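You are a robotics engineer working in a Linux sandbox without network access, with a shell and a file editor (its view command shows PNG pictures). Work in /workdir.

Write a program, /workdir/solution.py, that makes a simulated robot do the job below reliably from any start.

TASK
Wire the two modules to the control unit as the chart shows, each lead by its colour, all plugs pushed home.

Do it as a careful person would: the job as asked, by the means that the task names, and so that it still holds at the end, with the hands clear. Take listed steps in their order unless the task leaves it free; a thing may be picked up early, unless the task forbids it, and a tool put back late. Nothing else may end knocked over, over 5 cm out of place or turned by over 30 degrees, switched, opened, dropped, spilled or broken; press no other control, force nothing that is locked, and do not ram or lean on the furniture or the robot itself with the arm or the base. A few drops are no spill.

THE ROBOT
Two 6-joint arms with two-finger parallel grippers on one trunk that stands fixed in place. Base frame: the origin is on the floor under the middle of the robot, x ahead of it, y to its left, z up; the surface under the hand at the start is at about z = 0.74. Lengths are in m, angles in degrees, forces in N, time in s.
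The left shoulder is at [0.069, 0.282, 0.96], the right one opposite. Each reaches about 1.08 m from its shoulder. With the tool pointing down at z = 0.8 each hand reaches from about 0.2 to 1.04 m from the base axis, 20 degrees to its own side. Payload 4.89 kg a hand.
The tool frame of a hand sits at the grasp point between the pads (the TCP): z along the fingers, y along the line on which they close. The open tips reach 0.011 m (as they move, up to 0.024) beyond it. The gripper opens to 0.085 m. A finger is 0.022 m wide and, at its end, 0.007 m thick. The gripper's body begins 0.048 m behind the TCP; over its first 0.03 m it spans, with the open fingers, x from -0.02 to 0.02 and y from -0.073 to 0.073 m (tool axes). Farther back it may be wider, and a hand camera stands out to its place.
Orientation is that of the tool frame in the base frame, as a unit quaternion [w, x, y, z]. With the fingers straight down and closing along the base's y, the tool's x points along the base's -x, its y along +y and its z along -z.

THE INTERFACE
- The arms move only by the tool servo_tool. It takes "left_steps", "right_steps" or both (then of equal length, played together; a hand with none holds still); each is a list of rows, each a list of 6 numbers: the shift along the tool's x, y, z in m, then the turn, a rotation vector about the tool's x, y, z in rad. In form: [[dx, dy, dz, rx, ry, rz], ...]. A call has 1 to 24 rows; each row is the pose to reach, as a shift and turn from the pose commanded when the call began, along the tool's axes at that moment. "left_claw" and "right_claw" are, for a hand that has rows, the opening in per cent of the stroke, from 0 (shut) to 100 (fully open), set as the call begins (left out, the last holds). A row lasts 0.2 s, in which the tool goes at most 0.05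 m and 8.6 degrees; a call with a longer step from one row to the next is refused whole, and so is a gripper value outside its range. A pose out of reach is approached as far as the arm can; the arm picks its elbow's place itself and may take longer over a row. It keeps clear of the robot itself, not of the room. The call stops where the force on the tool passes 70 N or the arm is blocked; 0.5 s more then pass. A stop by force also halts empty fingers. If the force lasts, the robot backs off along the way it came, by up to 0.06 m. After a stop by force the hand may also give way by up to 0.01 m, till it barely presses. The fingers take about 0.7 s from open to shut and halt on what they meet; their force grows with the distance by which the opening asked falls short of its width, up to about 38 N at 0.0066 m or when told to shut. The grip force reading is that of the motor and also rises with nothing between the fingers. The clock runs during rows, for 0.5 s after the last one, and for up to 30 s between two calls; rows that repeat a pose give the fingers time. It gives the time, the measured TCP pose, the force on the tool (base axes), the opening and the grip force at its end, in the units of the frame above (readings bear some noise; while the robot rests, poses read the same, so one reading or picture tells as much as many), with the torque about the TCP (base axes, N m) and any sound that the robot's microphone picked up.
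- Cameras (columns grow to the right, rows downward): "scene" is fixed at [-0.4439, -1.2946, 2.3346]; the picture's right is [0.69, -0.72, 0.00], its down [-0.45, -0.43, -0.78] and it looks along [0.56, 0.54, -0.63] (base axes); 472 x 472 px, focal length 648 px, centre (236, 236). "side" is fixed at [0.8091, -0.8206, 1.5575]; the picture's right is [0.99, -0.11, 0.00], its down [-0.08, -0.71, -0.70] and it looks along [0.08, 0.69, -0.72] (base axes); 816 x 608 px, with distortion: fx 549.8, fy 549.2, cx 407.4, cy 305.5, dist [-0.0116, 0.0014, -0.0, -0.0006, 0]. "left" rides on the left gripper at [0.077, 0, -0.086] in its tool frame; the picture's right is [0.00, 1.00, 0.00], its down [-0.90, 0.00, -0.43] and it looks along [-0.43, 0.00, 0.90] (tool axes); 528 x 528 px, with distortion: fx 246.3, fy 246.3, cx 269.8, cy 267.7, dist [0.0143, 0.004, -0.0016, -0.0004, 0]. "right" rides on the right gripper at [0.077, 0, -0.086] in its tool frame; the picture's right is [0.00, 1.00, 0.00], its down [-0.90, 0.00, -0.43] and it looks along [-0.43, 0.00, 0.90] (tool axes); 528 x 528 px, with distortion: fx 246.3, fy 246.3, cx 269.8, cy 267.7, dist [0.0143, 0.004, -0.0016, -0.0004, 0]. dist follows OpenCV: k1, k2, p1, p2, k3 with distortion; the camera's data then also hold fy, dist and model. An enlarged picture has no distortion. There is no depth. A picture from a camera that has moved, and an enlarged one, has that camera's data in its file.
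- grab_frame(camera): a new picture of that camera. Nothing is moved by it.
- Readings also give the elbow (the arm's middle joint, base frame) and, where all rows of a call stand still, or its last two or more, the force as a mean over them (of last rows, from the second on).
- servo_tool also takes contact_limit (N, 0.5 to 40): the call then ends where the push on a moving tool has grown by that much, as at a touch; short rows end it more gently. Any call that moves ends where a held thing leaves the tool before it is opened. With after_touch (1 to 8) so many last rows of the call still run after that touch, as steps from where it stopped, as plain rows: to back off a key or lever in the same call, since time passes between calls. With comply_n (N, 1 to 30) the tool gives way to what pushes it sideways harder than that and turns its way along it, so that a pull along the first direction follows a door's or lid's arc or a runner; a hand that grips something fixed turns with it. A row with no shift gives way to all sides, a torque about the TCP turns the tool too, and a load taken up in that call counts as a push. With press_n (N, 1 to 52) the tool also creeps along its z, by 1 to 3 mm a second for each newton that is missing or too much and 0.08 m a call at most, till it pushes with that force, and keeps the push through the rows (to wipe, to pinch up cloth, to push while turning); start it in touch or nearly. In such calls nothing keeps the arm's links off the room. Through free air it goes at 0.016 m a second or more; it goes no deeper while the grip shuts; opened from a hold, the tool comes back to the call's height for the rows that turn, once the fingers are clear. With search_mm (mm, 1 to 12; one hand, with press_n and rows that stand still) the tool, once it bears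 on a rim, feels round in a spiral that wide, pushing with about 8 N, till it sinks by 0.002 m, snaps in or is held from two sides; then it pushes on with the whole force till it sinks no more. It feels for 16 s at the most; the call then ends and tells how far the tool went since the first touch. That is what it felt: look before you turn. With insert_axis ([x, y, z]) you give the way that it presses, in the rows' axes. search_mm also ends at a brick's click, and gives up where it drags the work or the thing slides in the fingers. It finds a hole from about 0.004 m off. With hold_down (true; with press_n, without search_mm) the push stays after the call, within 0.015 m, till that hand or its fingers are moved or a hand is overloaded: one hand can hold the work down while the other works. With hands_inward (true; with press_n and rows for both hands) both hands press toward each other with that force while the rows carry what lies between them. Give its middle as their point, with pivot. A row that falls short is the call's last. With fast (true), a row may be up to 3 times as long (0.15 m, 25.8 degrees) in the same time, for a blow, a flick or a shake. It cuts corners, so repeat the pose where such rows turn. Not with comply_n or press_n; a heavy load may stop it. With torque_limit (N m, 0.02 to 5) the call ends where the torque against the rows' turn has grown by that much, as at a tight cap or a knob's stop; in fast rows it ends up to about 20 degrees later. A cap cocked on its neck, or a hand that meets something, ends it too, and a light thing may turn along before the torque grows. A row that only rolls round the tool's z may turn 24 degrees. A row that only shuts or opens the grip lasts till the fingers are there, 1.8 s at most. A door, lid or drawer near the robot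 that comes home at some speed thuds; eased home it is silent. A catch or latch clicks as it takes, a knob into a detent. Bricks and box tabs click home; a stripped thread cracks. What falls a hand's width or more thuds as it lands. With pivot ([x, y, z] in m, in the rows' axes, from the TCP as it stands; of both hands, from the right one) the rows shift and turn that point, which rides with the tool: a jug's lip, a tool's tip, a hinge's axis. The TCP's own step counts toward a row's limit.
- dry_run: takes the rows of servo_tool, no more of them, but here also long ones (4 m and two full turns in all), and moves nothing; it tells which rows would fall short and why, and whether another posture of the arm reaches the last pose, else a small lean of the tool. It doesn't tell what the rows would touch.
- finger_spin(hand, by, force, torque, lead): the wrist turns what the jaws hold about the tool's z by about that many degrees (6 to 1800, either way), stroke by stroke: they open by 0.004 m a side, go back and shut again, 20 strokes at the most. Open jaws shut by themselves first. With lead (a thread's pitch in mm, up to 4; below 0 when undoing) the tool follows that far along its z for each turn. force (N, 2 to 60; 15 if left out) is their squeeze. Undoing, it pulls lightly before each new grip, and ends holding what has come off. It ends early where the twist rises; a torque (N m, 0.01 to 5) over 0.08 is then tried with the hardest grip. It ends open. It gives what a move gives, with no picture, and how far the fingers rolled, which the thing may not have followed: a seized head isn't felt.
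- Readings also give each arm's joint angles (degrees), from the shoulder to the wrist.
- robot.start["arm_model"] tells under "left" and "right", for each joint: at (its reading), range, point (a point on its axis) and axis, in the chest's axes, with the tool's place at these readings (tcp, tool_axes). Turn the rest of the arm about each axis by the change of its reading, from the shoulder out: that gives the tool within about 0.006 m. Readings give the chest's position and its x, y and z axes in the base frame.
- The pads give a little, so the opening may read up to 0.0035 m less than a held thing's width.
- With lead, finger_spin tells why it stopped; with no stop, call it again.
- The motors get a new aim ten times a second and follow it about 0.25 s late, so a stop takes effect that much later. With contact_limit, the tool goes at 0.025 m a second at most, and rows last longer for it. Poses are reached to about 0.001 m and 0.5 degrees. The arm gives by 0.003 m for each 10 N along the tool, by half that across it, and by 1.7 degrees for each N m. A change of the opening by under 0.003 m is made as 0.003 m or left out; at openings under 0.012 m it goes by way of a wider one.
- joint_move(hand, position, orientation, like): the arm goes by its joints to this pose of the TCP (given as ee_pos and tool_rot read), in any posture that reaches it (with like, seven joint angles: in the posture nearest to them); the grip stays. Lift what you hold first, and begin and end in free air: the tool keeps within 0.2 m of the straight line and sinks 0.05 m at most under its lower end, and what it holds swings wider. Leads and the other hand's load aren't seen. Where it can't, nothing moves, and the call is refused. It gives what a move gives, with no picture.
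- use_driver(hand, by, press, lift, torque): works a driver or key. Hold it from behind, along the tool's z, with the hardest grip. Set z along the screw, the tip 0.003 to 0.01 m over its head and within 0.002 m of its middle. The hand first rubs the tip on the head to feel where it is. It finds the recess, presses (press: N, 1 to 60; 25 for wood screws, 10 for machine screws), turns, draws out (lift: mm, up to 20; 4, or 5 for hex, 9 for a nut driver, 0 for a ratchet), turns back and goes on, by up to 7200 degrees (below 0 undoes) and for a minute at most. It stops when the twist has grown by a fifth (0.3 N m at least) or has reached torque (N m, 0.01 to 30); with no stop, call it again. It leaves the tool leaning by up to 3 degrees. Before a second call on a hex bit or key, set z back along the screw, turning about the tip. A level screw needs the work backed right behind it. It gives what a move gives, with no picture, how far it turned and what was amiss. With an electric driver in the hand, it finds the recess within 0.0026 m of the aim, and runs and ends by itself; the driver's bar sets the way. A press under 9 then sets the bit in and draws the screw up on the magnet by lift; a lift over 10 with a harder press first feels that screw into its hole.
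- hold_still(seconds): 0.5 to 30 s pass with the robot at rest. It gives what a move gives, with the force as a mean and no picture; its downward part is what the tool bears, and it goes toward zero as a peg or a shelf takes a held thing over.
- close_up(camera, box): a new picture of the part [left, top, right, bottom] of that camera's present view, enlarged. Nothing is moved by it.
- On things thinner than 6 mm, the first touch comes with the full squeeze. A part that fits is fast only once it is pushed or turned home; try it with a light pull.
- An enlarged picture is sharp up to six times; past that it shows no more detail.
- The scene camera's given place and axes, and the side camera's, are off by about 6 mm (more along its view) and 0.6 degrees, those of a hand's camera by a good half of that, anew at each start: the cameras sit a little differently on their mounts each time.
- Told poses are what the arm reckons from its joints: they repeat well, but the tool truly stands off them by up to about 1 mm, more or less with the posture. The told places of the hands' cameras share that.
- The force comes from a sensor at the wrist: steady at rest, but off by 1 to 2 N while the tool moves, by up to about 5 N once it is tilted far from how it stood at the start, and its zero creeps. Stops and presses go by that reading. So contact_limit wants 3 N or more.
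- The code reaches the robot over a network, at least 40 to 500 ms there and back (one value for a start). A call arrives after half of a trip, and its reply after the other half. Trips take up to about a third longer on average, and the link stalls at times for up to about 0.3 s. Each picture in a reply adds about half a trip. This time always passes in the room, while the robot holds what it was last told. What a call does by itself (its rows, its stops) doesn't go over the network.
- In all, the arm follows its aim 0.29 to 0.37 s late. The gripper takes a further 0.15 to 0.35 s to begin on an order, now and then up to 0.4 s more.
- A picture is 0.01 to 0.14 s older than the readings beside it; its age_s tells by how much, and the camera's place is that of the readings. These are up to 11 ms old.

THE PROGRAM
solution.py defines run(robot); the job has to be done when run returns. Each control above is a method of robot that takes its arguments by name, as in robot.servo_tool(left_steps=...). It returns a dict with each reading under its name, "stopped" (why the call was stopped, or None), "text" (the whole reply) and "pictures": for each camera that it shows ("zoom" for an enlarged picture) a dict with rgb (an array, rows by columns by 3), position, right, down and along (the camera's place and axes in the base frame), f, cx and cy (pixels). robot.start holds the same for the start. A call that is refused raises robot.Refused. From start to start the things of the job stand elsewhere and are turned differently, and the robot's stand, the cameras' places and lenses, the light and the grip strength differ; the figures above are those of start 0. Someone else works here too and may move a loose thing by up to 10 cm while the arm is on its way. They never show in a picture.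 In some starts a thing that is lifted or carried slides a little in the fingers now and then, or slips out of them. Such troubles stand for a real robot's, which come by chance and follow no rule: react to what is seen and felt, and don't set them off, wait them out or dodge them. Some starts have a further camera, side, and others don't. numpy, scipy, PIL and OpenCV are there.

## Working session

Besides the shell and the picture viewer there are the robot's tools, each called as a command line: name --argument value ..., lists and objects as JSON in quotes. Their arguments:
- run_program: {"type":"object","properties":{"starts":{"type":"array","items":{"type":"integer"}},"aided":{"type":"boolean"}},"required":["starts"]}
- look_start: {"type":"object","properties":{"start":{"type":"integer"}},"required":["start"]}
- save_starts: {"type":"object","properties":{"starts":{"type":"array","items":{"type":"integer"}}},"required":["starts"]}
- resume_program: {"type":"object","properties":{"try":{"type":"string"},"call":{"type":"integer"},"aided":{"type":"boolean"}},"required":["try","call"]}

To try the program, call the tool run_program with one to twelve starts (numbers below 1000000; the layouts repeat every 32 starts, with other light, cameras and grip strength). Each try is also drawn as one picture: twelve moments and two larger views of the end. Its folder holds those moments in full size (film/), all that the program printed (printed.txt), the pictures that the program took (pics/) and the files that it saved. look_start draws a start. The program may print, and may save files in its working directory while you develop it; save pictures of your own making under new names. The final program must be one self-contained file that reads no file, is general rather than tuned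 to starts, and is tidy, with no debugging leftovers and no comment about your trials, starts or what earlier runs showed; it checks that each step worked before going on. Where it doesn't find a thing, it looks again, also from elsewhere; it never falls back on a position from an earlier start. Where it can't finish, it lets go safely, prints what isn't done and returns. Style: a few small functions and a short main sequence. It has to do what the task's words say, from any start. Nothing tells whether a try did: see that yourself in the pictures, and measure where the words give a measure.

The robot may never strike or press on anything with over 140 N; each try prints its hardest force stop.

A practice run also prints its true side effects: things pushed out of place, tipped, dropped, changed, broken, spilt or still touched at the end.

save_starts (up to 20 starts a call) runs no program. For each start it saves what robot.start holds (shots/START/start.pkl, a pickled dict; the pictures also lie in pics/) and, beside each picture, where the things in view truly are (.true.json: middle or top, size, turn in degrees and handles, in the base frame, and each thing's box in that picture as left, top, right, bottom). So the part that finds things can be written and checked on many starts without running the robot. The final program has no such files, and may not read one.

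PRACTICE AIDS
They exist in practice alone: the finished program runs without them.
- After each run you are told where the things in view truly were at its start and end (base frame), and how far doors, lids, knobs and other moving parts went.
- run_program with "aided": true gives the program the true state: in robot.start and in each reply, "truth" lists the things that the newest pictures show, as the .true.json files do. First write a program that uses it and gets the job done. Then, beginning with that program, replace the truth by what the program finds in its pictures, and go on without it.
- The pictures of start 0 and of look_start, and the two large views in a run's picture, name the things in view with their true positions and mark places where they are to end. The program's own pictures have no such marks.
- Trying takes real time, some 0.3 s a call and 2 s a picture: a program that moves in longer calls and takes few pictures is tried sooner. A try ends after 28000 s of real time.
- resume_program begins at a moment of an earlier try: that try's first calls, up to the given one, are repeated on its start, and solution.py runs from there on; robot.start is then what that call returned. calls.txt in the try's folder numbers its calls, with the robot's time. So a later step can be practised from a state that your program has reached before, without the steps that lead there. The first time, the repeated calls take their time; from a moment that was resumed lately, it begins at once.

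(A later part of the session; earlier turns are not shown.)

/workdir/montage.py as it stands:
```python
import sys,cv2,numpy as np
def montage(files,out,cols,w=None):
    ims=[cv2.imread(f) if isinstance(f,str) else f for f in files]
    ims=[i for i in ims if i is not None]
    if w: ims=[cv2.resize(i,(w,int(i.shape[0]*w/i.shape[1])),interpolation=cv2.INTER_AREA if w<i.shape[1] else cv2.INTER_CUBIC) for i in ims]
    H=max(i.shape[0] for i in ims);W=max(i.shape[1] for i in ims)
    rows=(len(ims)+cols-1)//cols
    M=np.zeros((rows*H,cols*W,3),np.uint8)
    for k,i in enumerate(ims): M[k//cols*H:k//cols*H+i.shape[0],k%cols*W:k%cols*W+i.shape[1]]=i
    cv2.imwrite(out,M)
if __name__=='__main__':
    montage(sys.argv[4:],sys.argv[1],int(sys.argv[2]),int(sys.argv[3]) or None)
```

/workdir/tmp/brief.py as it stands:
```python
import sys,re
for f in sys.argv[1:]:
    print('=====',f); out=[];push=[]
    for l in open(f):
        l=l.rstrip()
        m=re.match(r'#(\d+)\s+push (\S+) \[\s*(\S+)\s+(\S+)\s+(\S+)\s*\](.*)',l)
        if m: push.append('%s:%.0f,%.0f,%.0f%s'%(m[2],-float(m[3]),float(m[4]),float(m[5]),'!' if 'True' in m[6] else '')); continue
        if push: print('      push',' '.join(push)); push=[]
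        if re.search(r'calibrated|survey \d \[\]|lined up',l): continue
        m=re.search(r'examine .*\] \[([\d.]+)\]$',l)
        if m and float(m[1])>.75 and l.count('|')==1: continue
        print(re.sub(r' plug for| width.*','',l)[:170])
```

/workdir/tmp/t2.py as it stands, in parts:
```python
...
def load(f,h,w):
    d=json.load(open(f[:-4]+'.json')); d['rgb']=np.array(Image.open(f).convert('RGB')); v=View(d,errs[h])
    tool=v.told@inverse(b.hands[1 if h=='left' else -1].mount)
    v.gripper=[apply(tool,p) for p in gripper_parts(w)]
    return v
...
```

```bash
cd /workdir; python3 tmp/brief.py runs/010_start2/log.txt runs/010_start3/log.txt | cut -c1-200
```

```text
===== runs/010_start2/log.txt
#27 == clear blue unit LINK [779.5 -94.7 747.3|-83 -3 2]
#33   gripped right 0.03 off [-0.2 0.2 -0.7|-0 0 0] [-0.8 -0.1  0.7] yaw 90 tilt 15 floor 0.007
#33   lay blue unit LINK [674.5 -94.7 748.0|-106 0 0] cost 0.026
#41 == clear orange A - [816.1 293.1 748.1|85 -4 -3]
#48   gripped left 0.03 off [-0.4 -0.1 -0.4|-0 -0 -0] [ 0.3 -0.9  0. ] yaw -90 tilt 15 floor 0.007
#48   lay orange A - [701.1 253.1 748.0|104 0 0] cost 0.03
#57 == connect red unit + 0
#57 make_ready red unit + [919.6 534.3 748.0|153 0 0] turn 207
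#63   gripped left 0.0168 off [-0.1 0.2 -0.4|0 0 -0] [ 0.   0.  -0.8] yaw 180 tilt 15 floor 0.001
#63   lay red unit + [771.1 517.7 748.0|-80 0 0] cost 0.0
#76   gripped left 0.0168 off [0.3 0.0 -0.3|0 -0 0] [0.1 0.7 0.1] yaw 0 tilt 15 floor 0.001
#78   box unit [0.5 -0.6 0.6|0 0 0] 0.31
#80   hold [3.5 1.3 -2.4|-0 -4 -0] 0.45 1
#82   hold [-0.1 -0.0 -0.2|-0 -0 0] 0.45 1
      push 5.4:3,1,-1 3.6:9,2,0 2.3:16,2,2 0.9:19,2,2 0.8:27,2,3 0.3:35,3,3 -2.0:37,2,2 -2.6:47,3,4 -4.6:46,2,2!
#96   box unit [0.3 -0.4 0.8|-0 0 0] 0.66
#96   is_home red unit + [0.3 -0.1 -0.3|-0 1 -0] 0.97
#96 == connect red A + 0
#98 make_ready red A + [703.2 280.2 748.0|146 0 0] turn 146
#100   examine red A + [703.0 281.3 748.4|146 2 -2] [0.74]
#102   examine red A + [702.5 281.8 749.0|146 2 -1] [0.71]
#104   gripped left 0.03 off [-0.2 0.5 -0.2|-0 -0 0] [-0.6 -0.3  0.7] yaw -90 tilt 15 floor 0.007
#104   lay red A + [731.1 310.2 748.0|45 0 0] cost 0.039
#111 make_ready red A + [710.7 288.6 748.0|135 0 0] turn 135
#117   gripped left 0.03 off [-0.0 0.0 0.0|-0 0 -0] [-0.1 -0.3  0.2] yaw -90 tilt 15 floor 0.007
#117   lay red A + [731.1 318.6 748.0|45 0 0] cost 0.068
#130   gripped left 0.0168 off [0.1 -0.7 5.9|0 0 -0] [-0.1  0.   1. ] yaw 0 tilt 15 floor 0.007
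#132   box A [0.3 0.9 0.2|1 0 0] 0.31
#134   hold [0.7 0.4 0.4|0 -3 -0] 0.48 1
      push 7.1:9,2,4 5.7:16,0,5 5.0:20,1,6 0.9:18,0,4!
#145   box A [-0.6 0.1 -0.0|-0 0 0] 0.66
#145   is_home red A + [-0.3 0.2 0.3|-0 1 -0] 0.97
#147 == connect black unit - 0
#147 make_ready black unit - [934.2 -379.6 748.0|150 0 0] turn 150
#153   gripped right 0.0171 off [0.5 -1.1 -0.2|0 0 -0] [-0.6 -0.1  0.1] yaw 180 tilt 15 floor 0.001
#153   lay black unit - [736.7 -341.8 748.0|80 0 0] cost 0.02
#166   gripped right 0.0171 off [-0.2 -0.1 0.4|0 -0 0] [-1.  -0.1  0.2] yaw 0 tilt 15 floor 0.001
#169   box unit [1.2 0.5 0.9|0 0 0] 0.37
#171   hold [2.7 -0.3 -1.4|0 -4 -0] 0.62 1
#173   hold [-0.1 -0.0 -0.4|0 -0 -0] 0.48 1
      push 5.1:6,0,0 3.5:9,-1,2 2.8:17,-3,2 2.6:23,-3,3 1.8:31,-4,3 -0.1:35,-3,3 -0.2:42,-6,2 -0.8:49,-4,2 -3.9:47,-3,1!
#189   box unit [-0.8 -0.6 0.6|-0 0 0] 0.67
#189   is_home black unit - [0.2 0.1 -0.7|-0 0 -0] 0.58
#189 == connect black B - 0
#191 make_ready black B - [783.7 -106.3 748.0|-50 0 0] turn 50
#193   examine black B - [782.7 -106.2 747.5|-49 2 2] [0.6] [782.2 -106.9 749.3|-50 -2 56] [0.68]
#195   examine black B - [782.9 -106.1 748.1|-49 0 3] [0.74]
#197   gripped right 0.03 off [0.7 -0.1 0.3|-0 -0 0] [-0.5  0.   0.3] yaw 90 tilt 15 floor 0.007
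#197   lay black B - [736.7 -86.3 748.0|-45 0 0] cost 0.02
#210   gripped right 0.0168 off [-0.0 0.0 5.8|0 0 0] [-0.2  0.2  0.1] yaw 0 tilt 15 floor 0.007
#212   box B [0.4 0.9 1.1|0 0 0] 0.32
#214   hold [1.0 0.0 -0.2|0 -0 0] 0.55 1
      push 5.9:7,0,2 4.4:12,-1,2 3.5:18,-3,3 -0.1:15,-1,2!
#225   box B [-0.5 -0.1 1.0|0 0 0] 0.59
#225   is_home black B - [0.2 0.4 -0.3|-1 0 -0] 0.57
#225 == connect orange A - 0
#234   gripped left 0.0168 off [0.4 -0.1 -0.1|-0 0 0] [-0.4  0.   1.3] yaw 0 tilt 15 floor 0.001
#236   box A [0.3 0.7 0.3|0 0 0] 0.24
#238   hold [1.3 0.9 -0.3|0 -2 -0] 0.58 1
      push 6.0:8,0,3 4.8:12,2,4 1.8:10,0,2!
#248   box A [-0.2 0.0 -0.0|-0 0 0] 0.51
#248   is_home orange A - [-0.9 -0.0 1.3|0 1 -0] 0.97
#248 == blue lead blue A OUT 0
#257   gripped left 0.0171 off [0.0 0.4 -0.1|0 0 0] [-0.4 -0.5  0.8] yaw 0 tilt 15 floor 0.001
#261   tug [0.0189 0.0002]
#269   gripped right 0.0171 off [-0.3 0.1 -0.4|-0 0 0] [-0.4  0.5  0.4] yaw 0 tilt 15 floor 0.001
#270 == connect blue B IN 0
#272   box B [0.2 -1.6 1.2|0 0 0] 0.27
#274   hold [0.3 -0.2 0.9|-0 -0 0] 0.48 1
      push 6.4:7,-0,3 5.0:12,-1,3 1.0:8,-1,2!
#282   box B [-0.5 0.1 1.4|0 0 0] 0.57
#282   is_home blue B IN [-0.7 0.1 0.4|-0 1 -0] 0.97
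#282 == connect blue A OUT 0
#285   box A [0.2 -1.1 0.7|0 0 0] 0.29
#287   hold [0.7 1.2 0.0|0 -1 -0] 0.55 1
      push 6.3:6,0,2 5.0:12,-0,3 0.9:9,-1,2!
#296   box A [-0.5 0.0 0.6|-0 0 0] 0.66
#296   is_home blue A OUT [-0.3 0.2 0.5|-0 1 -1] 0.97
#296 == blue lead blue A IN 0
#305   gripped left 0.0168 off [0.6 0.3 -0.2|0 0 -0] [-0.3 -0.3  0.3] yaw 0 tilt 15 floor 0.001
#313   gripped right 0.0168 off [0.0 -0.0 5.8|-0 0 0] [-0.5  0.   0.4] yaw 0 tilt 15 floor 0.007
#314 == connect blue unit LINK 0
#316   box unit [0.3 -0.5 1.3|0 0 0] 0.38
#318   hold [-0.1 -0.1 1.7|-1 1 -0] 0.55 1
      push 7.1:9,-1,3 5.6:15,-3,4 2.7:12,0,3 1.0:17,-3,3!
#327   box unit [-0.5 0.1 0.8|-0 0 0] 0.83
#327   is_home blue unit LINK [-0.3 0.2 0.3|-0 0 -0] 0.97
#327 == connect blue A IN 0
#330   box A [0.3 -0.7 0.8|0 0 0] 0.2
#332   hold [0.3 1.3 0.3|0 -0 -0] 0.5 1
      push 6.2:8,2,2 4.5:14,-1,2 1.2:10,1,2!
#341   box A [-0.6 0.3 0.6|-0 0 0] 0.51
#341   is_home blue A IN [-0.4 -0.3 0.3|0 1 -0] 0.97
#341 == connect orange B + 0
#349   gripped right 0.0168 off [-0.2 0.1 0.2|-0 0 0] [-0.6  0.2  0.8] yaw 0 tilt 15 floor 0.001
#351   box B [0.7 0.9 1.4|-0 0 0] 0.28
#353   hold [4.0 -0.2 -1.7|-0 -5 0] 0.52 1
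#355   hold [1.7 0.6 -1.7|-0 -3 -0] 0.53 1
      push 4.6:2,2,-1 2.5:6,-0,-0 2.1:15,-1,1 1.4:20,-2,2 0.9:29,-4,3 0.1:35,-4,3 -2.0:39,-6,4 -6.1:35,-6,1 -14.2:17,-4,-4 -14.2:28,-6,-0 -19.1:21,-4,-2 -21.8:24,-5,-1 -24.9:23,-4,-2 -28.1:22,-4,-3 -3
#383   box B [-6.5 2.6 -0.4|1 0 0] 0.1
#384   search_box B [861.1 -113.6 741.1|7 0 0] 0.8
#384   is_home orange B + [-1.5 -0.2 0.8|0 0 3] 0.97
#386 real time 14:18:15 1034 {servo_tool: 926, grab_frame: 18, close_up: 60}
===== runs/010_start3/log.txt
#27 == clear blue unit LINK [781.2 -238.6 747.5|-96 -3 5]
#33   gripped right 0.03 off [0.3 0.1 -0.3|0 -0 -0] [-0.5  0.3 -0.1] yaw 90 tilt 15 floor 0.007
#33   lay blue unit LINK [651.2 -198.6 748.0|-117 0 0] cost 0.034
#41 == clear orange A - [825.4 169.1 748.1|-110 1 -1]
#48   gripped left 0.03 off [0.5 0.0 0.5|0 0 0] [-0.2  0.3  2.6] yaw -90 tilt 30 floor 0.007
#48   lay orange A - [670.4 159.1 748.0|107 0 0] cost 0.039
#57 == connect red unit + 0
#57 make_ready red unit + [935.7 438.7 748.0|-159 0 0] turn 159
#63   gripped left 0.0168 off [-0.6 0.2 -0.3|0 1 0] [-0.4  0.7  0. ] yaw 180 tilt 15 floor 0.001
#63   lay red unit + [767.2 415.4 748.0|-80 0 0] cost 0.0
#76   gripped left 0.0168 off [-0.5 -0.1 0.0|0 -0 -0] [ 0.2 -0.5  0.2] yaw 0 tilt 15 floor 0.001
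#78   box unit [0.8 -0.5 1.2|0 0 0] 0.31
#80   hold [0.6 0.3 0.2|0 0 0] 0.52 1
      push 6.1:7,-1,2 4.9:12,1,3 1.3:11,0,2!
#88   box unit [-0.5 -0.4 1.2|0 0 0] 0.69
#88   is_home red unit + [0.1 -0.1 -0.1|0 0 0] 0.97
#88 == connect red A + 0
#97   gripped left 0.0168 off [0.2 -0.5 0.2|-0 0 -0] [-0.1  0.6  0.2] yaw 0 tilt 15 floor 0.001
#99   box A [0.0 0.5 1.0|0 0 0] 0.31
#101   hold [0.3 -0.2 -0.1|0 -0 0] 0.48 1
      push 6.4:7,-0,0 4.7:14,2,2 1.0:12,-0,0!
#109   box A [-0.3 -0.2 0.8|-0 0 0] 0.72
#109   is_home red A + [-0.8 0.2 -0.3|-0 -1 0] 0.97
#111 == connect black unit - 0
#111 make_ready black unit - [790.8 -467.5 748.0|169 0 0] turn 169
#117   gripped right 0.0168 off [-0.2 0.2 0.2|0 -0 -0] [-0.8 -0.1 -0.2] yaw 180 tilt 15 floor 0.001
#117   lay black unit - [748.5 -424.4 748.0|80 0 0] cost 0.01
#130   gripped right 0.0168 off [0.3 -0.7 -0.5|-0 -0 -0] [ 0.7 -0.2  0. ] yaw 0 tilt 15 floor 0.001
#133   box unit [0.5 1.8 0.9|-0 0 0] 0.38
#135   hold [-5.8 0.8 4.9|-1 6 -1] 0.55 1
#139   hold [0.5 -0.4 0.1|-0 -1 -0] 0.48 1
      push 9.8:16,-4,-2
#145   hold [-0.9 0.2 0.3|0 -6 -0] 0.6 1
#149   hold [0.4 0.0 -0.1|-0 -1 -0] 0.57 1
      push 9.5:16,-1,4
#155   hold [-0.2 -0.1 -0.1|-0 -2 -0] 0.58 1
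      push 9.0:18,-5,4
the black unit - didn't snap in
#160    STOP right stopped in row 4 (right hand): the force on the tool changed [-0.8  0.9  2.1]
#163 == connect black unit - 1
#171   gripped right 0.0168 off [-0.3 0.8 0.0|0 0 0] [-0.4  0.1 -0.8] yaw 0 tilt 15 floor 0.001
#173   box unit [0.9 -1.1 0.9|0 0 0] 0.39
#175   hold [2.2 1.1 0.0|0 2 0] 0.75 1
      push 4.9:4,-1,1 3.6:8,-1,1 1.8:14,-2,2 -1.7:12,-2,2!
#185   box unit [-0.5 0.2 0.6|-0 0 0] 0.67
#185   is_home black unit - [-0.0 0.1 0.2|-0 0 -0] 0.55
#185 == connect black B - 0
#192   examine black B - [770.9 -190.8 748.6|-44 1 0] [0.75]
#194   gripped right 0.0168 off [0.3 -0.5 6.0|-0 0 -0] [0.2 0.4 0. ] yaw 0 tilt 25 floor 0.007
#196   box B [0.3 0.7 0.6|0 0 0] 0.47
#198   hold [2.5 -0.2 -0.2|-0 1 -0] 0.33 9
      push 5.8:4,-0,1 3.6:10,1,3 3.0:15,-0,4 2.2:21,-1,4 -1.7:20,-1,2!
#208   box B [-0.7 0.1 0.7|0 0 0] 0.62
#208   is_home black B - [0.3 0.2 0.3|-0 0 -0] 0.48
#208 == connect orange A - 0
#217   gripped left 0.0172 off [0.0 -0.5 5.4|0 -0 -0] [ 0.   1.  -0.2] yaw 0 tilt 15 floor 0.007
#219   box A [-0.4 0.4 1.3|-0 0 0] 0.28
#221   hold [3.3 -0.1 -0.5|1 -2 -0] 0.52 1
      push 4.8:3,2,2 3.2:6,2,2 2.1:12,1,3 -0.0:16,2,2 -1.4:20,2,2!
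#233   box A [0.0 0.1 1.1|0 0 0] 0.57
#233   is_home orange A - [-1.3 -0.2 0.7|1 0 0] 0.97
#233 == blue lead blue A OUT 0
#241   gripped left 0.0168 off [0.1 -0.6 0.7|-0 0 -0] [-0.1  0.8 -0.2] yaw 0 tilt 15 floor 0.001
#246   tug [0.0193 0.0007]
#254   gripped right 0.0172 off [0.5 -0.6 -0.1|-0 0 -0] [-1.1  0.6 -0.1] yaw 0 tilt 15 floor 0.001
#255 == connect blue B IN 0
#257   box B [0.2 -1.4 1.0|0 0 0] 0.28
#259   hold [2.2 0.1 -0.0|-0 -1 0] 0.52 1
      push 5.1:8,-1,1 4.6:12,0,1 3.0:18,-0,4 -1.0:16,-2,2!
#269   box B [0.1 0.1 0.8|-0 0 0] 0.56
#269   is_home blue B IN [-0.1 -0.0 0.4|-0 1 -0] 0.97
#269 == connect blue A OUT 0
#272   box A [0.8 -0.9 1.0|0 0 0] 0.26
#274   hold [0.7 0.1 0.9|0 0 -0] 0.52 1
      push 6.5:7,0,1 5.4:12,2,2 1.8:10,1,2!
#283   box A [-0.4 -0.4 1.2|0 0 0] 0.67
#283   is_home blue A OUT [-0.2 -0.2 0.1|0 1 -0] 0.97
#283 == blue lead blue A IN 0
#286 make_ready blue A IN [821.9 329.1 748.0|84 0 0] turn 84
#290   examine blue A IN [821.1 328.2 748.9|84 -0 0] [0.75]
#292   gripped left 0.0168 off [0.6 -0.4 0.1|0 -0 -0] [ 0.6 -0.8 -0.7] yaw 180 tilt 28 floor 0.001
#292   lay blue A IN [767.2 329.1 748.0|80 0 0] cost 0.0
#305   gripped left 0.0168 off [0.2 -0.2 0.0|0 0 -0] [ 0.1  1.  -0.4] yaw 0 tilt 15 floor 0.001
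#313   gripped right 0.0168 off [-0.4 0.5 -0.1|-0 0 0] [-0.3 -0.2  1.2] yaw 0 tilt 15 floor 0.001
#314 == connect blue unit LINK 0
#316   box unit [0.3 -0.6 1.0|0 0 0] 0.32
#318   hold [2.8 0.9 -0.6|-1 -1 -0] 0.53 1
      push 7.0:10,-1,3 4.6:12,-2,2 3.7:20,-4,2 1.5:20,-2,1 -1.0:21,-2,2 -6.5:14,0,-0 -7.2:20,1,1 -9.1:22,1,-0 -9.1:32,-0,1 -11.1:35,-1,1!
#333   box unit [-1.2 2.4 0.6|1 0 0] 0.11
#334   search_box unit [871.1 -4.6 740.7|-0 0 0] 0.77
#334   is_home blue unit LINK [-0.3 -0.2 0.0|1 1 -0] 0.93
#334 == connect blue A IN 0
#337   box A [4.4 -1.4 -0.8|-0 0 0] 0.14
#338   search_box A [851.2 211.1 743.0|-17 0 0] 0.1
box A isn't where it was
#342 == connect blue A IN 1
#350   gripped left 0.0168 off [0.5 -0.1 0.4|0 0 -0] [-0.1  1.6 -0.6] yaw 0 tilt 15 floor 0.001
#352   box A [0.6 -0.1 1.3|0 0 0] 0.2
#354   hold [1.4 0.3 0.5|0 -1 -0] 0.48 1
      push 5.5:8,-0,2 4.8:13,1,3 4.0:19,0,4 -0.3:17,1,2!
#363   box A [-0.4 0.1 1.2|-0 0 0] 0.53
#363   is_home blue A IN [-0.1 -0.1 0.4|0 1 0] 0.97
#363 == connect orange B + 0
#371   gripped right 0.0168 off [0.7 -0.5 -0.4|0 0 -0] [-1.   0.4  1. ] yaw 0 tilt 15 floor 0.001
#373   box B [0.6 0.8 0.8|0 0 0] 0.34
#375   hold [1.9 0.1 0.1|-0 -1 -0] 0.52 1
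      push 6.3:7,0,3 4.8:12,-1,2 1.7:11,-2,3 -0.2:16,-1,2!
#386   box B [-0.6 0.0 0.9|-0 0 0] 0.67
#386   is_home orange B + [-0.4 0.1 0.7|-0 1 -0] 0.97
#388 real time 14:18:38 1069 {servo_tool: 954, grab_frame: 20, close_up: 64}
```

```bash
cd /workdir; python3 tmp/brief.py runs/010_start4/log.txt runs/010_start5/log.txt | cut -c1-200
```

```text
===== runs/010_start4/log.txt
#27 == clear orange A - [741.9 123.4 747.3|87 -2 -3]
#34   gripped left 0.017 off [-1.0 0.5 0.3|0 0 -0] [ 0.   0.1 -0.2] yaw 0 tilt 15 floor 0.001
#34   lay orange A - [631.9 93.4 748.0|107 0 0] cost 0.061
#41 == clear blue unit LINK [831.2 -231.6 747.6|100 -1 0]
#48   gripped right 0.03 off [0.5 -0.2 -0.2|-0 -0 -0] [-0.2 -0.3  0.4] yaw 90 tilt 15 floor 0.007
#48   lay blue unit LINK [656.2 -201.6 748.0|-106 0 0] cost 0.044
#56 == connect red unit + 0
#56 make_ready red unit + [905.1 388.7 748.0|168 0 0] turn 192
#62   gripped left 0.0166 off [0.1 0.0 0.1|0 -0 -0] [ 0.3 -0.3  0.4] yaw 180 tilt 15 floor 0.001
#62   lay red unit + [728.9 386.3 748.0|-80 0 0] cost 0.025
#75   gripped left 0.0166 off [0.1 -0.6 0.8|0 -0 -0] [ 0.  -0.2  1.2] yaw 0 tilt 15 floor 0.001
#78   box unit [1.1 -0.7 0.7|-0 0 0] 0.33
#80   hold [2.5 0.4 -0.6|-0 -2 0] 0.45 1
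      push 5.6:9,4,3 4.4:15,4,4 3.8:18,3,3 -0.4:17,3,3!
#89   box unit [-0.7 0.8 1.2|0 0 0] 0.7
#89   is_home red unit + [0.1 -0.0 0.1|-0 1 0] 0.97
#89 == connect red A + 0
#98   gripped left 0.0166 off [-0.4 0.1 -0.6|-0 0 0] [ 0.4 -0.1  0.1] yaw 0 tilt 15 floor 0.001
#100   box A [0.5 0.3 1.0|0 0 0] 0.33
#102   hold [3.7 0.6 -0.6|-0 -2 0] 0.53 1
#104   hold [0.6 0.0 -0.4|-0 -2 0] 0.55 1
      push 5.0:5,2,1 3.7:12,3,3 3.2:17,2,2 2.4:24,4,3 1.8:31,2,4 -1.9:28,0,1 -2.3:36,1,3 -4.9:35,-1,1 -13.2:19,-3,-4!
#118   box A [9.1 -1.7 0.8|1 0 0] 0.7
#118   is_home red A + [-0.5 0.5 0.6|-1 1 -1] 0.97
#120 == connect black unit - 0
#120 make_ready black unit - [870.4 -524.3 748.0|-160 0 0] turn 200
#126   gripped right 0.0166 off [-0.1 0.1 0.1|-0 0 -0] [-0.8  0.2 -0.2] yaw 180 tilt 15 floor 0.001
#126   lay black unit - [789.4 -474.4 748.0|80 0 0] cost 0.0
#139   gripped right 0.0166 off [-0.4 0.1 0.4|0 0 0] [-0.3  0.3  0.5] yaw 0 tilt 15 floor 0.001
#142   box unit [1.2 0.9 0.5|0 0 0] 0.31
#144   hold [-5.2 -0.4 5.0|1 6 0] 0.52 1
#148   hold [-0.1 -0.1 0.3|-0 -1 0] 0.37 9
      push 9.8:17,-1,-3
#154   hold [-0.9 -0.2 0.8|-0 -5 0] 0.52 1
#158   hold [7.1 0.9 -6.0|-0 -13 0] 0.5 9
#161   hold [1.1 -0.0 -1.3|0 -1 -0] 0.67 1
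      push 5.0:3,0,2 3.7:8,-0,2 2.9:15,-1,3 1.6:21,-2,4 -1.3:20,-2,3 -6.6:14,-4,-0 -6.7:21,-3,1 -6.7:31,-3,3 -6.8:40,-4,4 -7.9:44,-2,4 -8.5:50,-1,3 -13.4:53,-2,2!
#180   box unit [6.9 -0.2 1.1|1 0 0] 0.64
#180   is_home black unit - [-0.3 0.0 -0.3|0 0 -1] 0.68
#180 == connect black B - 0
#188   gripped right 0.0166 off [-0.4 0.1 0.8|-0 0 0] [ 0.4  0.4 -0.4] yaw 0 tilt 15 floor 0.001
#190   box B [0.7 0.9 0.9|0 0 0] 0.28
#192   hold [3.4 0.5 -1.6|-0 -3 0] 0.72 1
#194   hold [0.4 -0.1 -0.3|-0 -0 0] 0.6 1
      push 4.4:3,0,1 3.4:7,-0,-0 2.1:15,-1,1 1.5:21,-2,2 0.5:28,-2,3 -2.0:28,-2,3 -2.0:39,-2,3 -2.4:48,-3,5 -5.3:46,-0,2!
#208   box B [0.0 -0.3 1.0|0 0 0] 0.56
#208   is_home black B - [-0.1 0.7 -0.5|-2 0 0] 0.63
#208 == connect orange A - 0
#217   gripped left 0.017 off [0.0 0.4 5.4|0 0 0] [-0.2  0.3  0.5] yaw 0 tilt 15 floor 0.007
#219   box A [4.0 1.4 -1.0|0 0 0] 0.18
#221   hold [-0.0 0.7 1.2|-0 -0 -0] 0.6 1
      push 6.4:8,-1,6 3.9:9,-3,4!
#228   box A [-3.4 -1.4 0.9|-0 0 0] 0.53
#228   is_home orange A - [-0.7 -0.0 0.9|0 0 0] 0.97
#228 == blue lead blue A OUT 0
#236   gripped left 0.0166 off [0.6 -0.4 0.6|0 -0 -0] [ 0.4 -0.2 -0.1] yaw 0 tilt 15 floor 0.001
#241   tug [0.0178 0.0003]
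#248    STOP right stopped in row 3 (right hand): the force on the tool changed [ 0.1  0.4 -0.1]
#250   gripped right 0.017 off [-0.4 0.5 9.0|-0 -0 0] [-0.5  0.4 -0.6] yaw 0 tilt 15 floor 0.007
#251 == connect blue B IN 0
#253   box B [-0.1 -1.7 1.2|0 0 0] 0.34
#255   hold [0.2 0.9 1.3|-0 0 -0] 0.58 1
      push 6.7:10,-1,4 5.6:15,-1,5 2.2:13,-0,2 0.5:19,-2,2!
#264   box B [-0.3 0.0 1.2|-0 0 0] 0.59
#264   is_home blue B IN [-0.1 -0.0 0.2|-0 1 -0] 0.97
#264 == connect blue A OUT 0
#267   box A [-0.3 -1.5 1.1|-0 0 0] 0.28
#269   hold [1.2 0.4 0.3|-0 -1 0] 0.5 1
      push 5.6:5,0,1 4.3:12,2,3 0.4:9,0,1!
#277   box A [-0.4 0.4 1.4|0 0 0] 0.68
#277   is_home blue A OUT [-0.2 -0.1 0.4|0 1 -0] 0.97
#277 == blue lead blue A IN 0
#286   gripped left 0.0166 off [0.2 -0.2 0.6|-0 0 -0] [ 0.1 -0.2  0. ] yaw 0 tilt 15 floor 0.001
#296 survey 5 [blue unit LINK] {orange: [([712.3 -387.4 746.2|-82 2 0], 0.98)]}
#298   examine blue unit LINK [654.5 -209.4 748.0|-113 0 0] [0.]
the blue unit LINK isn't where it was
#300 == blue lead blue A IN 1
#310   gripped left 0.0166 off [0.5 0.3 -0.7|-0 -0 -0] [-0.2  0.   0.1] yaw 0 tilt 15 floor 0.001
#320 survey 5 [blue unit LINK] {orange: [([712.3 -387.0 745.8|-82 1 1], 0.98)]}
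#322   examine blue unit LINK [654.5 -209.4 748.0|-113 0 0] [0.]
the blue unit LINK isn't where it was
#324 == blue lead blue A IN 2
#334   gripped left 0.0166 off [-0.2 -0.4 0.0|0 0 -0] [-0.2 -0.4  0.2] yaw 0 tilt 15 floor 0.001
#344 survey 5 [blue unit LINK] {orange: [([712.1 -386.1 747.1|-82 1 0], 0.98)]}
#346   examine blue unit LINK [654.5 -209.4 748.0|-113 0 0] [0.]
the blue unit LINK isn't where it was
#348 == blue lead blue A IN 3
#358   gripped left 0.0166 off [0.1 -0.5 -0.3|-0 0 -0] [-0.2 -0.3  0. ] yaw 0 tilt 15 floor 0.001
#368 survey 5 [blue unit LINK] {orange: [([712.1 -385.9 746.6|-82 0 0], 0.98)]}
#370   examine blue unit LINK [654.5 -209.4 748.0|-113 0 0] [0.]
the blue unit LINK isn't where it was
#372 == connect blue unit LINK 0
#373   examine blue unit LINK [654.5 -209.4 748.0|-113 0 0] [0.]
the blue unit LINK isn't where it was
#373 == connect blue unit LINK 1
#396 survey 10 [blue unit LINK] {orange: [([712.2 -385.4 746.2|-82 -0 0], 0.98)], blue: [([748.2 337.5 746.4|83 3 -2], 0.95)]}
the blue unit LINK isn't seen
#396 == connect blue unit LINK 2
#417 survey 10 [blue unit LINK] {orange: [([712.2 -385.3 746.4|-82 0 0], 0.98)], blue: [([748.8 337.6 746.0|83 4 -2], 0.95)]}
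the blue unit LINK isn't seen
#417 == connect blue unit LINK 3
#438 survey 10 [blue unit LINK] {orange: [([712.0 -385.4 746.3|-82 1 1], 0.98)], blue: [([748.3 337.6 746.6|83 4 -2], 0.95)]}
the blue unit LINK isn't seen
#438 == connect blue unit LINK 4
#459 survey 10 [blue unit LINK] {orange: [([712.5 -385.4 746.3|-82 1 1], 0.98)], blue: [([748.9 337.7 746.2|83 3 -2], 0.95), ([596.6 -77.1 748.1|-143 1 -1], 0.44)]}
the blue unit LINK isn't seen
#459 == connect blue A IN 0
#465   gripped left 0.0166 off [-0.3 -0.6 0.4|0 0 -0] [-0.4 -0.6  0.3] yaw 0 tilt 15 floor 0.001
#467   box A [0.8 -0.9 1.1|0 0 0] 0.22
#469   hold [1.2 -0.0 0.4|0 -1 -0] 0.52 1
      push 5.1:8,0,2 2.9:9,-0,2 0.0:11,1,4!
#477   box A [-1.0 0.6 1.1|-0 0 0] 0.52
#477   is_home blue A IN [-0.1 -0.2 0.4|-0 1 -0] 0.97
#477 == connect orange B + 0
#485   gripped right 0.0166 off [0.4 0.6 -0.2|0 -0 0] [-0.5  0.  -0.2] yaw 0 tilt 15 floor 0.001
#487   box B [0.9 1.1 1.0|-0 0 0] 0.29
#489   hold [4.1 0.9 -2.6|-0 -5 0] 0.5 1
#493   hold [0.2 0.0 -0.0|-0 -1 0] 0.52 1
      push 5.1:2,-1,-1 3.6:8,-0,-0 2.8:15,-1,1 2.3:23,-0,3 1.7:30,-0,4 1.1:37,-2,4 1.0:44,-2,4 -0.7:51,0,5 -3.5:49,-0,3 -5.7:50,-1,1 -8.2:52,-0,-1 -8.9:61,-1,1
#509   hold [-11.6 -0.3 4.7|0 3 0] 0.7 1
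#510    HEARD heard: pop
#512   hold [0.2 0.1 0.2|0 0 -0] 0.7 1
      push 6.8:10,-0,4 6.0:16,-1,5 5.0:24,-1,5 2.7:25,-1,4 2.7:32,-1,6 2.6:42,-2,5 2.5:52,-3,7
#524   hold [-0.2 -0.2 -0.5|-0 0 0] 0.65 1
      push 7.2:12,-0,4 6.4:16,-1,4 5.7:23,-1,6 2.8:24,-1,4 2.8:31,-1,5 2.8:42,-2,5 2.7:51,-3,7 2.6:58,-1,8
the orange B + didn't snap in
#536    STOP right stopped in row 4 (right hand): the force on the tool changed [-0.4  0.8  1. ]
#539 == connect orange B + 1
#547    STOP right stopped in row 4 (right hand): the force on the tool changed [ 1.  -1.   1.8]
#549   gripped right 0.017 off [0.8 -0.9 4.4|-0 0 -0] [ 0.4 -1.3  1.3] yaw 0 tilt 15 floor 0.001
#551   box B [0.3 0.5 0.8|-0 0 0] 0.31
#553   hold [4.1 -0.8 -1.0|-0 -3 0] 0.47 1
#557   hold [1.8 0.5 -1.7|-0 -4 0] 0.55 1
#559   hold [0.0 -0.3 0.3|-0 0 -0] 0.55 1
      push 4.8:4,0,1 3.8:7,-0,2 3.0:15,-1,2 2.3:22,-1,3 1.8:30,-1,4 1.3:36,-0,5 1.2:42,-2,5 0.1:51,-1,7 -1.7:51,-2,5 -8.2:40,0,4 -9.3:47,-2,3 -9.2:57,-2,3
#574   hold [-14.5 -0.1 3.6|-0 8 -0] 0.6 1
#577   hold [-0.1 -0.1 0.0|0 1 -0] 0.67 1
      push 7.8:12,1,5 6.6:19,-1,4 5.9:25,-1,6 4.7:32,-1,5 4.8:40,-0,6 4.9:49,-1,6 4.8:58,-2,6
#588   hold [-0.1 0.3 0.2|-0 -0 -0] 0.65 1
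      push 7.3:12,0,3 7.0:16,1,4 5.8:24,-0,5 4.7:30,-0,6 4.8:39,-0,6 4.9:49,-1,6 4.9:59,-2,8
the orange B + didn't snap in
#599    STOP right stopped in row 4 (right hand): the force on the tool changed [0.  0.7 1.1]
#602 == connect orange B + 2
#610    STOP right stopped in row 4 (right hand): the force on the tool changed [ 0.6 -0.7  1.1]
#612   gripped right 0.017 off [-0.0 0.1 3.9|-0 0 0] [ 0.5 -1.9  1.7] yaw 0 tilt 15 floor 0.001
#614   box B [-0.1 -0.0 1.1|-0 0 0] 0.31
#616   hold [3.4 0.3 1.0|-0 -1 0] 0.6 1
      push 6.6:9,-1,4 5.4:14,-0,5 4.3:20,-1,6 0.4:16,-1,4!
#626   box B [-0.4 0.2 1.1|-0 0 0] 0.69
#626   is_home orange B + [-0.5 0.1 0.7|-0 1 0] 0.97
Not done: the blue unit LINK isn't home.
#628 real time 14:18:38 1692 {servo_tool: 1526, grab_frame: 53, close_up: 64}
===== runs/010_start5/log.txt
#27 == clear orange A - [732.1 222.4 747.1|94 -3 -2]
#33   gripped left 0.0173 off [0.0 -0.4 -0.0|-0 -0 0] [-0.6  0.6  0.4] yaw 0 tilt 15 floor 0.001
#33   lay orange A - [637.1 192.4 748.0|107 0 0] cost 0.036
#41 == clear blue unit LINK [778.8 -216.7 747.3|-87 -2 5]
#48   gripped right 0.0167 off [-0.1 -0.3 -0.3|0 -0 0] [-0.4  0.   0.3] yaw 0 tilt 25 floor 0.001
#48   lay blue unit LINK [648.8 -216.7 748.0|-102 0 0] cost 0.032
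#57 == connect red unit + 0
#57 make_ready red unit + [867.5 425.1 748.0|179 0 0] turn 181
#63   gripped left 0.0167 off [0.6 -0.4 -0.2|-0 0 0] [-1.4 -0.7  0.4] yaw 180 tilt 15 floor 0.001
#63   lay red unit + [751.1 425.1 748.0|-80 0 0] cost 0.0
#76   gripped left 0.0167 off [-0.0 0.3 -0.2|-0 0 -0] [ 0.  -0.6  0.8] yaw 0 tilt 15 floor 0.001
#79   box unit [0.7 -0.6 1.1|0 0 0] 0.32
#81   hold [1.6 0.3 -1.2|-0 -1 0] 0.47 1
      push 6.2:6,2,-0 4.4:12,2,2 3.1:13,2,-1 -0.2:14,1,1!
#91   box unit [-0.3 0.6 1.1|-0 0 0] 0.68
#91   is_home red unit + [-0.0 -0.0 0.1|-0 1 0] 0.95
#91 == connect red A + 0
#100   gripped left 0.0173 off [0.4 -0.2 -0.5|-0 -0 0] [-1.6  0.   0.3] yaw 0 tilt 15 floor 0.001
#102   box A [0.3 0.4 0.9|0 0 0] 0.32
#104   hold [1.0 0.3 0.8|-0 1 1] 0.52 1
      push 6.9:10,0,3 5.8:14,1,2 5.0:22,1,4 0.2:18,2,3!
#113   box A [-0.3 -0.3 0.7|-0 0 0] 0.71
#113   is_home red A + [-0.2 0.0 0.2|0 1 1] 0.97
#115 == connect black unit - 0
#115 make_ready black unit - [893.8 -467.2 748.0|-174 0 0] turn 186
#121   gripped right 0.0167 off [-0.4 0.4 -0.2|-0 0 0] [-1.1  1.4  0.6] yaw 180 tilt 15 floor 0.001
#121   lay black unit - [765.6 -414.9 748.0|80 0 0] cost 0.0
#134   gripped right 0.0167 off [0.2 0.7 0.1|0 -0 0] [-0.7 -0.1  0.7] yaw 0 tilt 15 floor 0.001
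#137   box unit [0.5 0.8 0.7|0 0 0] 0.31
#139   hold [1.4 0.9 -1.7|1 -3 -0] 0.63 1
      push 5.7:6,-2,3 4.5:8,-2,3 3.3:15,-2,3 -0.1:14,-2,1!
#148   box unit [-0.4 -0.4 0.7|-0 0 0] 0.67
#148   is_home black unit - [-0.2 0.1 -0.3|-0 0 1] 0.6
#148 == connect black B - 0
#156   gripped right 0.0167 off [0.1 0.0 5.4|0 -0 -0] [-0.9  0.9  0.1] yaw 0 tilt 15 floor 0.007
#158   box B [0.2 1.0 0.7|0 0 0] 0.27
#160   hold [2.7 0.3 -1.4|0 -4 0] 0.55 1
#164   hold [-0.8 0.4 0.9|0 -2 0] 0.45 1
      push 5.5:6,-1,3 4.3:11,-0,4 3.4:19,-1,5 2.9:24,0,4 -0.0:23,-0,4!
#174   box B [-0.1 -0.4 0.7|0 0 0] 0.59
#174   is_home black B - [-0.9 0.7 -0.1|-2 0 -1] 0.63
#174 == connect orange A - 0
#183   gripped left 0.0167 off [0.1 -0.7 5.6|-0 -0 -0] [0.6 0.4 0.8] yaw 0 tilt 15 floor 0.007
#185   box A [0.5 0.7 0.9|0 0 0] 0.28
#187   hold [3.3 -0.7 -1.4|0 -2 -0] 0.52 1
#191   hold [0.3 -0.0 -0.0|0 -0 -0] 0.53 1
      push 5.3:5,-1,1 3.5:9,1,2 3.1:17,2,3 2.5:23,2,2 1.8:30,2,4 -1.3:30,1,3 -3.6:32,-1,2 -6.8:31,-5,0!
#204   box A [2.9 -3.5 0.4|1 0 0] 0.56
#204   is_home orange A - [-1.3 0.9 0.7|-2 -0 1] 0.97
#204 == blue lead blue A OUT 0
#212   gripped left 0.0167 off [0.3 -0.1 0.2|-0 0 -0] [0.  0.2 1.1] yaw 0 tilt 15 floor 0.001
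#216   tug [0.0191 0.0002]
#224   gripped right 0.0167 off [0.3 -0.4 -0.1|0 0 0] [-1.  -0.6  0. ] yaw 0 tilt 15 floor 0.001
#225 == connect blue B IN 0
#227   box B [0.4 -1.4 1.2|0 0 0] 0.26
#229   hold [0.4 -0.1 0.8|-0 0 0] 0.53 1
      push 6.6:6,0,1 4.8:14,-2,3 0.8:9,0,2!
#238   box B [-0.4 -0.0 1.1|-0 0 0] 0.58
#238   is_home blue B IN [-0.1 0.2 0.2|-0 1 -0] 0.97
#238 == connect blue A OUT 0
#241   box A [0.2 -1.2 0.9|-0 0 0] 0.27
#243   hold [0.9 0.1 0.2|-0 -1 0] 0.55 1
      push 6.3:6,0,2 4.7:13,0,3 2.2:12,-0,2 -0.2:16,1,1!
#253   box A [-0.3 0.1 0.8|0 0 0] 0.66
#253   is_home blue A OUT [-0.2 0.0 0.4|0 1 -0] 0.97
#253 == blue lead blue A IN 0
#262   gripped left 0.0173 off [0.1 1.0 -0.3|-0 -0 0] [0.3 0.  0.7] yaw 0 tilt 15 floor 0.001
#270   gripped right 0.0167 off [0.8 0.1 -0.3|0 -0 0] [-0.6 -0.8  0.3] yaw 0 tilt 15 floor 0.001
#271 == connect blue unit LINK 0
#273   box unit [0.3 -0.3 0.8|0 0 0] 0.31
#275   hold [0.9 0.4 0.7|-0 -3 -0] 0.53 1
      push 6.1:8,-1,3 4.7:12,-3,3 0.9:9,-1,1!
#285   box unit [-0.2 -0.3 0.8|-0 0 0] 0.77
#285   is_home blue unit LINK [-0.3 0.2 -0.1|0 0 0] 0.93
#285 == connect blue A IN 0
#288   box A [0.5 -0.7 1.2|0 0 0] 0.2
#290   hold [1.7 0.9 0.1|-0 -1 0] 0.6 1
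      push 5.8:8,0,3 4.7:14,-0,3 3.9:19,-1,3 -0.4:13,-1,2!
#299   box A [-0.5 0.4 1.0|-0 0 0] 0.52
#299   is_home blue A IN [-0.3 -0.0 0.6|0 1 0] 0.97
#299 == connect orange B + 0
#307   gripped right 0.0167 off [0.1 0.0 0.1|-0 -0 -0] [-1.1 -0.4  0.4] yaw 0 tilt 15 floor 0.001
#309   box B [0.1 0.9 0.8|0 0 0] 0.28
#311   hold [1.4 0.4 0.6|-0 -1 0] 0.63 1
      push 5.9:8,2,4 4.8:12,0,4 2.2:13,-0,4 -0.2:14,-0,2!
#320   box B [-0.3 -0.1 1.0|-0 0 0] 0.69
#320   is_home orange B + [-0.5 0.1 0.7|-0 0 -0] 0.97
#322 real time 14:18:15 906 {servo_tool: 813, grab_frame: 16, close_up: 52}
```

```bash
cd /workdir; python3 montage.py tmp/m.png 4 400 runs/010_start4/calls/489.jpg runs/010_start4/calls/144.jpg runs/010_start2/calls/080.jpg runs/010_start1/calls/319.jpg runs/010_start1/calls/133.jpg runs/010_start2/calls/274.jpg runs/010_start3/calls/080.jpg runs/010_start4/calls/192.jpg; ls shots/0 shots/0/pics; python3 -c "
import json;d=json.load(open('shots/0/pics/000_left.true.json'));print(json.dumps(d)[:2500])"
```

```text
shots/0:
pics
start.pkl

shots/0/pics:
000_left.json
000_left.png
000_left.true.json
000_right.json
000_right.png
000_right.true.json
000_scene.json
000_scene.png
000_scene.true.json
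000_side.json
000_side.png
000_side.true.json
{"time_s": 0.0, "things": [{"name": "red lead", "centre": [0.912, 0.479, 0.744], "corners": [[0.865, 0.413, 0.748], [0.963, 0.478, 0.742], [0.939, 0.529, 0.742], [0.831, 0.474, 0.748]], "top_z": 0.748, "box": [313, 344, 354, 380]}, {"name": "red plug", "centre": [0.811, 0.463, 0.748], "size": [0.017, 0.016, 0.05], "yaw": 119.0, "tilt": 90, "foot_top_z": [0.74, 0.756], "box": [336, 310, 347, 329]}, {"name": "red plug", "centre": [0.846, 0.402, 0.748], "size": [0.017, 0.016, 0.05], "yaw": 119.0, "tilt": 90, "foot_top_z": [0.74, 0.756], "box": [300, 325, 316, 345]}, {"name": "blue lead", "centre": [0.81, 0.064, 0.743], "corners": [[0.843, -0.196, 0.748], [0.843, -0.196, 0.748], [0.791, 0.324, 0.748], [0.791, 0.324, 0.748]], "top_z": 0.748, "box": [-1, 307, 265, 330]}, {"name": "blue plug", "centre": [0.79, 0.349, 0.748], "size": [0.017, 0.016, 0.053], "yaw": 2.0, "tilt": 90, "foot_top_z": [0.74, 0.756], "box": [265, 303, 296, 316]}, {"name": "blue plug", "centre": [0.847, -0.22, 0.748], "size": [0.017, 0.016, 0.053], "yaw": -170.0, "tilt": 90, "foot_top_z": [0.74, 0.756]}, {"name": "black lead", "centre": [0.97, -0.521, 0.744], "corners": [[0.995, -0.573, 0.742], [1.026, -0.533, 0.742], [0.935, -0.448, 0.748], [0.891, -0.503, 0.748]], "top_z": 0.748}, {"name": "black plug", "centre": [0.917, -0.434, 0.748], "size": [0.017, 0.016, 0.05], "yaw": 52.0, "tilt": 90, "foot_top_z": [0.74, 0.756]}, {"name": "black plug", "centre": [0.873, -0.489, 0.748], "size": [0.017, 0.016, 0.05], "yaw": 52.0, "tilt": 90, "foot_top_z": [0.74, 0.756]}, {"name": "blue lead", "centre": [0.71, 0.032, 0.743], "corners": [[0.674, -0.228, 0.748], [0.747, 0.292, 0.748], [0.747, 0.292, 0.748], [0.674, -0.228, 0.748]], "top_z": 0.748, "box": [-1, 256, 246, 290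]}, {"name": "blue plug", "centre": [0.751, 0.316, 0.748], "size": [0.017, 0.016, 0.053], "yaw": -10.0, "tilt": 90, "foot_top_z": [0.74, 0.756], "box": [246, 283, 277, 298]}, {"name": "blue plug", "centre": [0.671, -0.252, 0.748], "size": [0.017, 0.016, 0.053], "yaw": 172.0, "tilt": 90, "foot_top_z": [0.74, 0.756]}, {"name": "orange lead", "centre": [0.794, -0.091, 0.743], "corners": [[0.836, -0.349, 0.748], [0.836, -0.349, 0.748], [0.762, 0.168, 0.748], [0.762, 0.168, 0.748]], "top_z": 0.748, "box": [-1, 291, 172, 315]}, {"name": "orange plug", "centre": [0.761, 0.191, 0.748], "size": [0.017, 0.016, 0.05], "yaw": 3.0, "tilt": 90, "foot_top_z": [0.74, 0.756], "box": [172, 289, 202, 302]}, {"name": "orange plug", "centre": [0.84, -0.372
```

View /workdir/tmp/m.png

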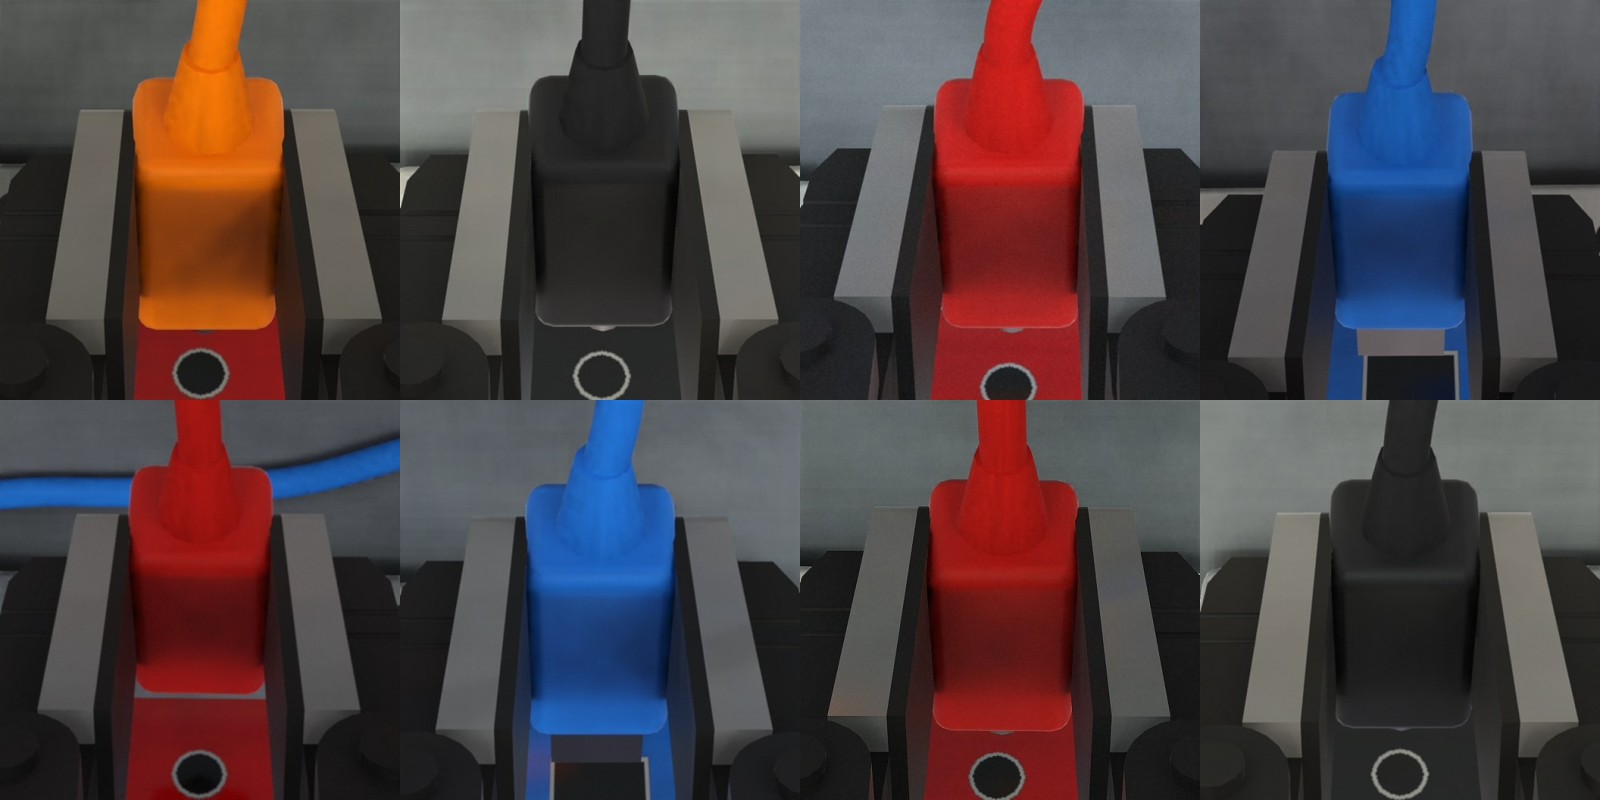

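```bash
cd /workdir; ls runs/010_start4 runs/010_start4/film | head -40; ls runs/010_start4/calls | tr '\n' ' ' | cut -c1-900; python3 montage.py tmp/m.png 4 400 runs/010_start4/calls/0{25,27,56}.jpg runs/010_start4/calls/{239,241,243,288,292}.jpg
```

```text
runs/010_start4:
calls
calls.txt
film
film.png
log.txt
pics
printed.txt
solution.py

runs/010_start4/film:
00_0s.png
01_43s.png
02_70s.png
03_109s.png
04_168s.png
05_210s.png
06_297s.png
07_371s.png
08_516s.png
09_715s.png
10_794s.png
11_916s.png
003.jpg 005.jpg 007.jpg 009.jpg 011.jpg 014.jpg 016.jpg 018.jpg 020.jpg 022.jpg 025.jpg 027.jpg 030.jpg 032.jpg 041.jpg 044.jpg 046.jpg 054.jpg 056.jpg 058.jpg 060.jpg 069.jpg 071.jpg 073.jpg 078.jpg 080.jpg 089.jpg 092.jpg 094.jpg 096.jpg 100.jpg 102.jpg 104.jpg 118.jpg 120.jpg 122.jpg 124.jpg 133.jpg 135.jpg 137.jpg 142.jpg 144.jpg 148.jpg 154.jpg 158.jpg 161.jpg 180.jpg 182.jpg 184.jpg 186.jpg 190.jpg 192.jpg 194.jpg 208.jpg 211.jpg 213.jpg 215.jpg 219.jpg 221.jpg 228.jpg 230.jpg 232.jpg 234.jpg 238.jpg 241.jpg 243.jpg 245.jpg 247.jpg 253.jpg 255.jpg 264.jpg 267.jpg 269.jpg 277.jpg 280.jpg 282.jpg 284.jpg 288.jpg 290.jpg 292.jpg 294.jpg 296.jpg 298.jpg 304.jpg 306.jpg 308.jpg 312.jpg 314.jpg 316.jpg 318.jpg 320.jpg 322.jpg 328.jpg 330.jpg 332.jpg 336.jpg 338.jpg 340.jpg 342.jpg 344.jpg 346.jpg 352.jpg 354.jpg 356.jpg 360.jpg 362.jpg 364.jpg 366.jpg 368.jpg 370.jpg 373.jpg 376.jpg 378.[ WARN:0@0.011] global loadsave.cpp:275 findDecoder imread_('runs/010_start4/calls/239.jpg'): can't open/read file: check file path/integrity
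```

```bash
cd /workdir; python3 montage.py tmp/m.png 4 400 runs/010_start4/calls/0{25,27,56}.jpg runs/010_start4/calls/{230,238,243,288,290}.jpg; python3 montage.py tmp/m2.png 3 520 runs/010_start{0,1,2,3,5}/film/11_*.png runs/010_start4/film/08_516s.png
```

```text
(no output)
```

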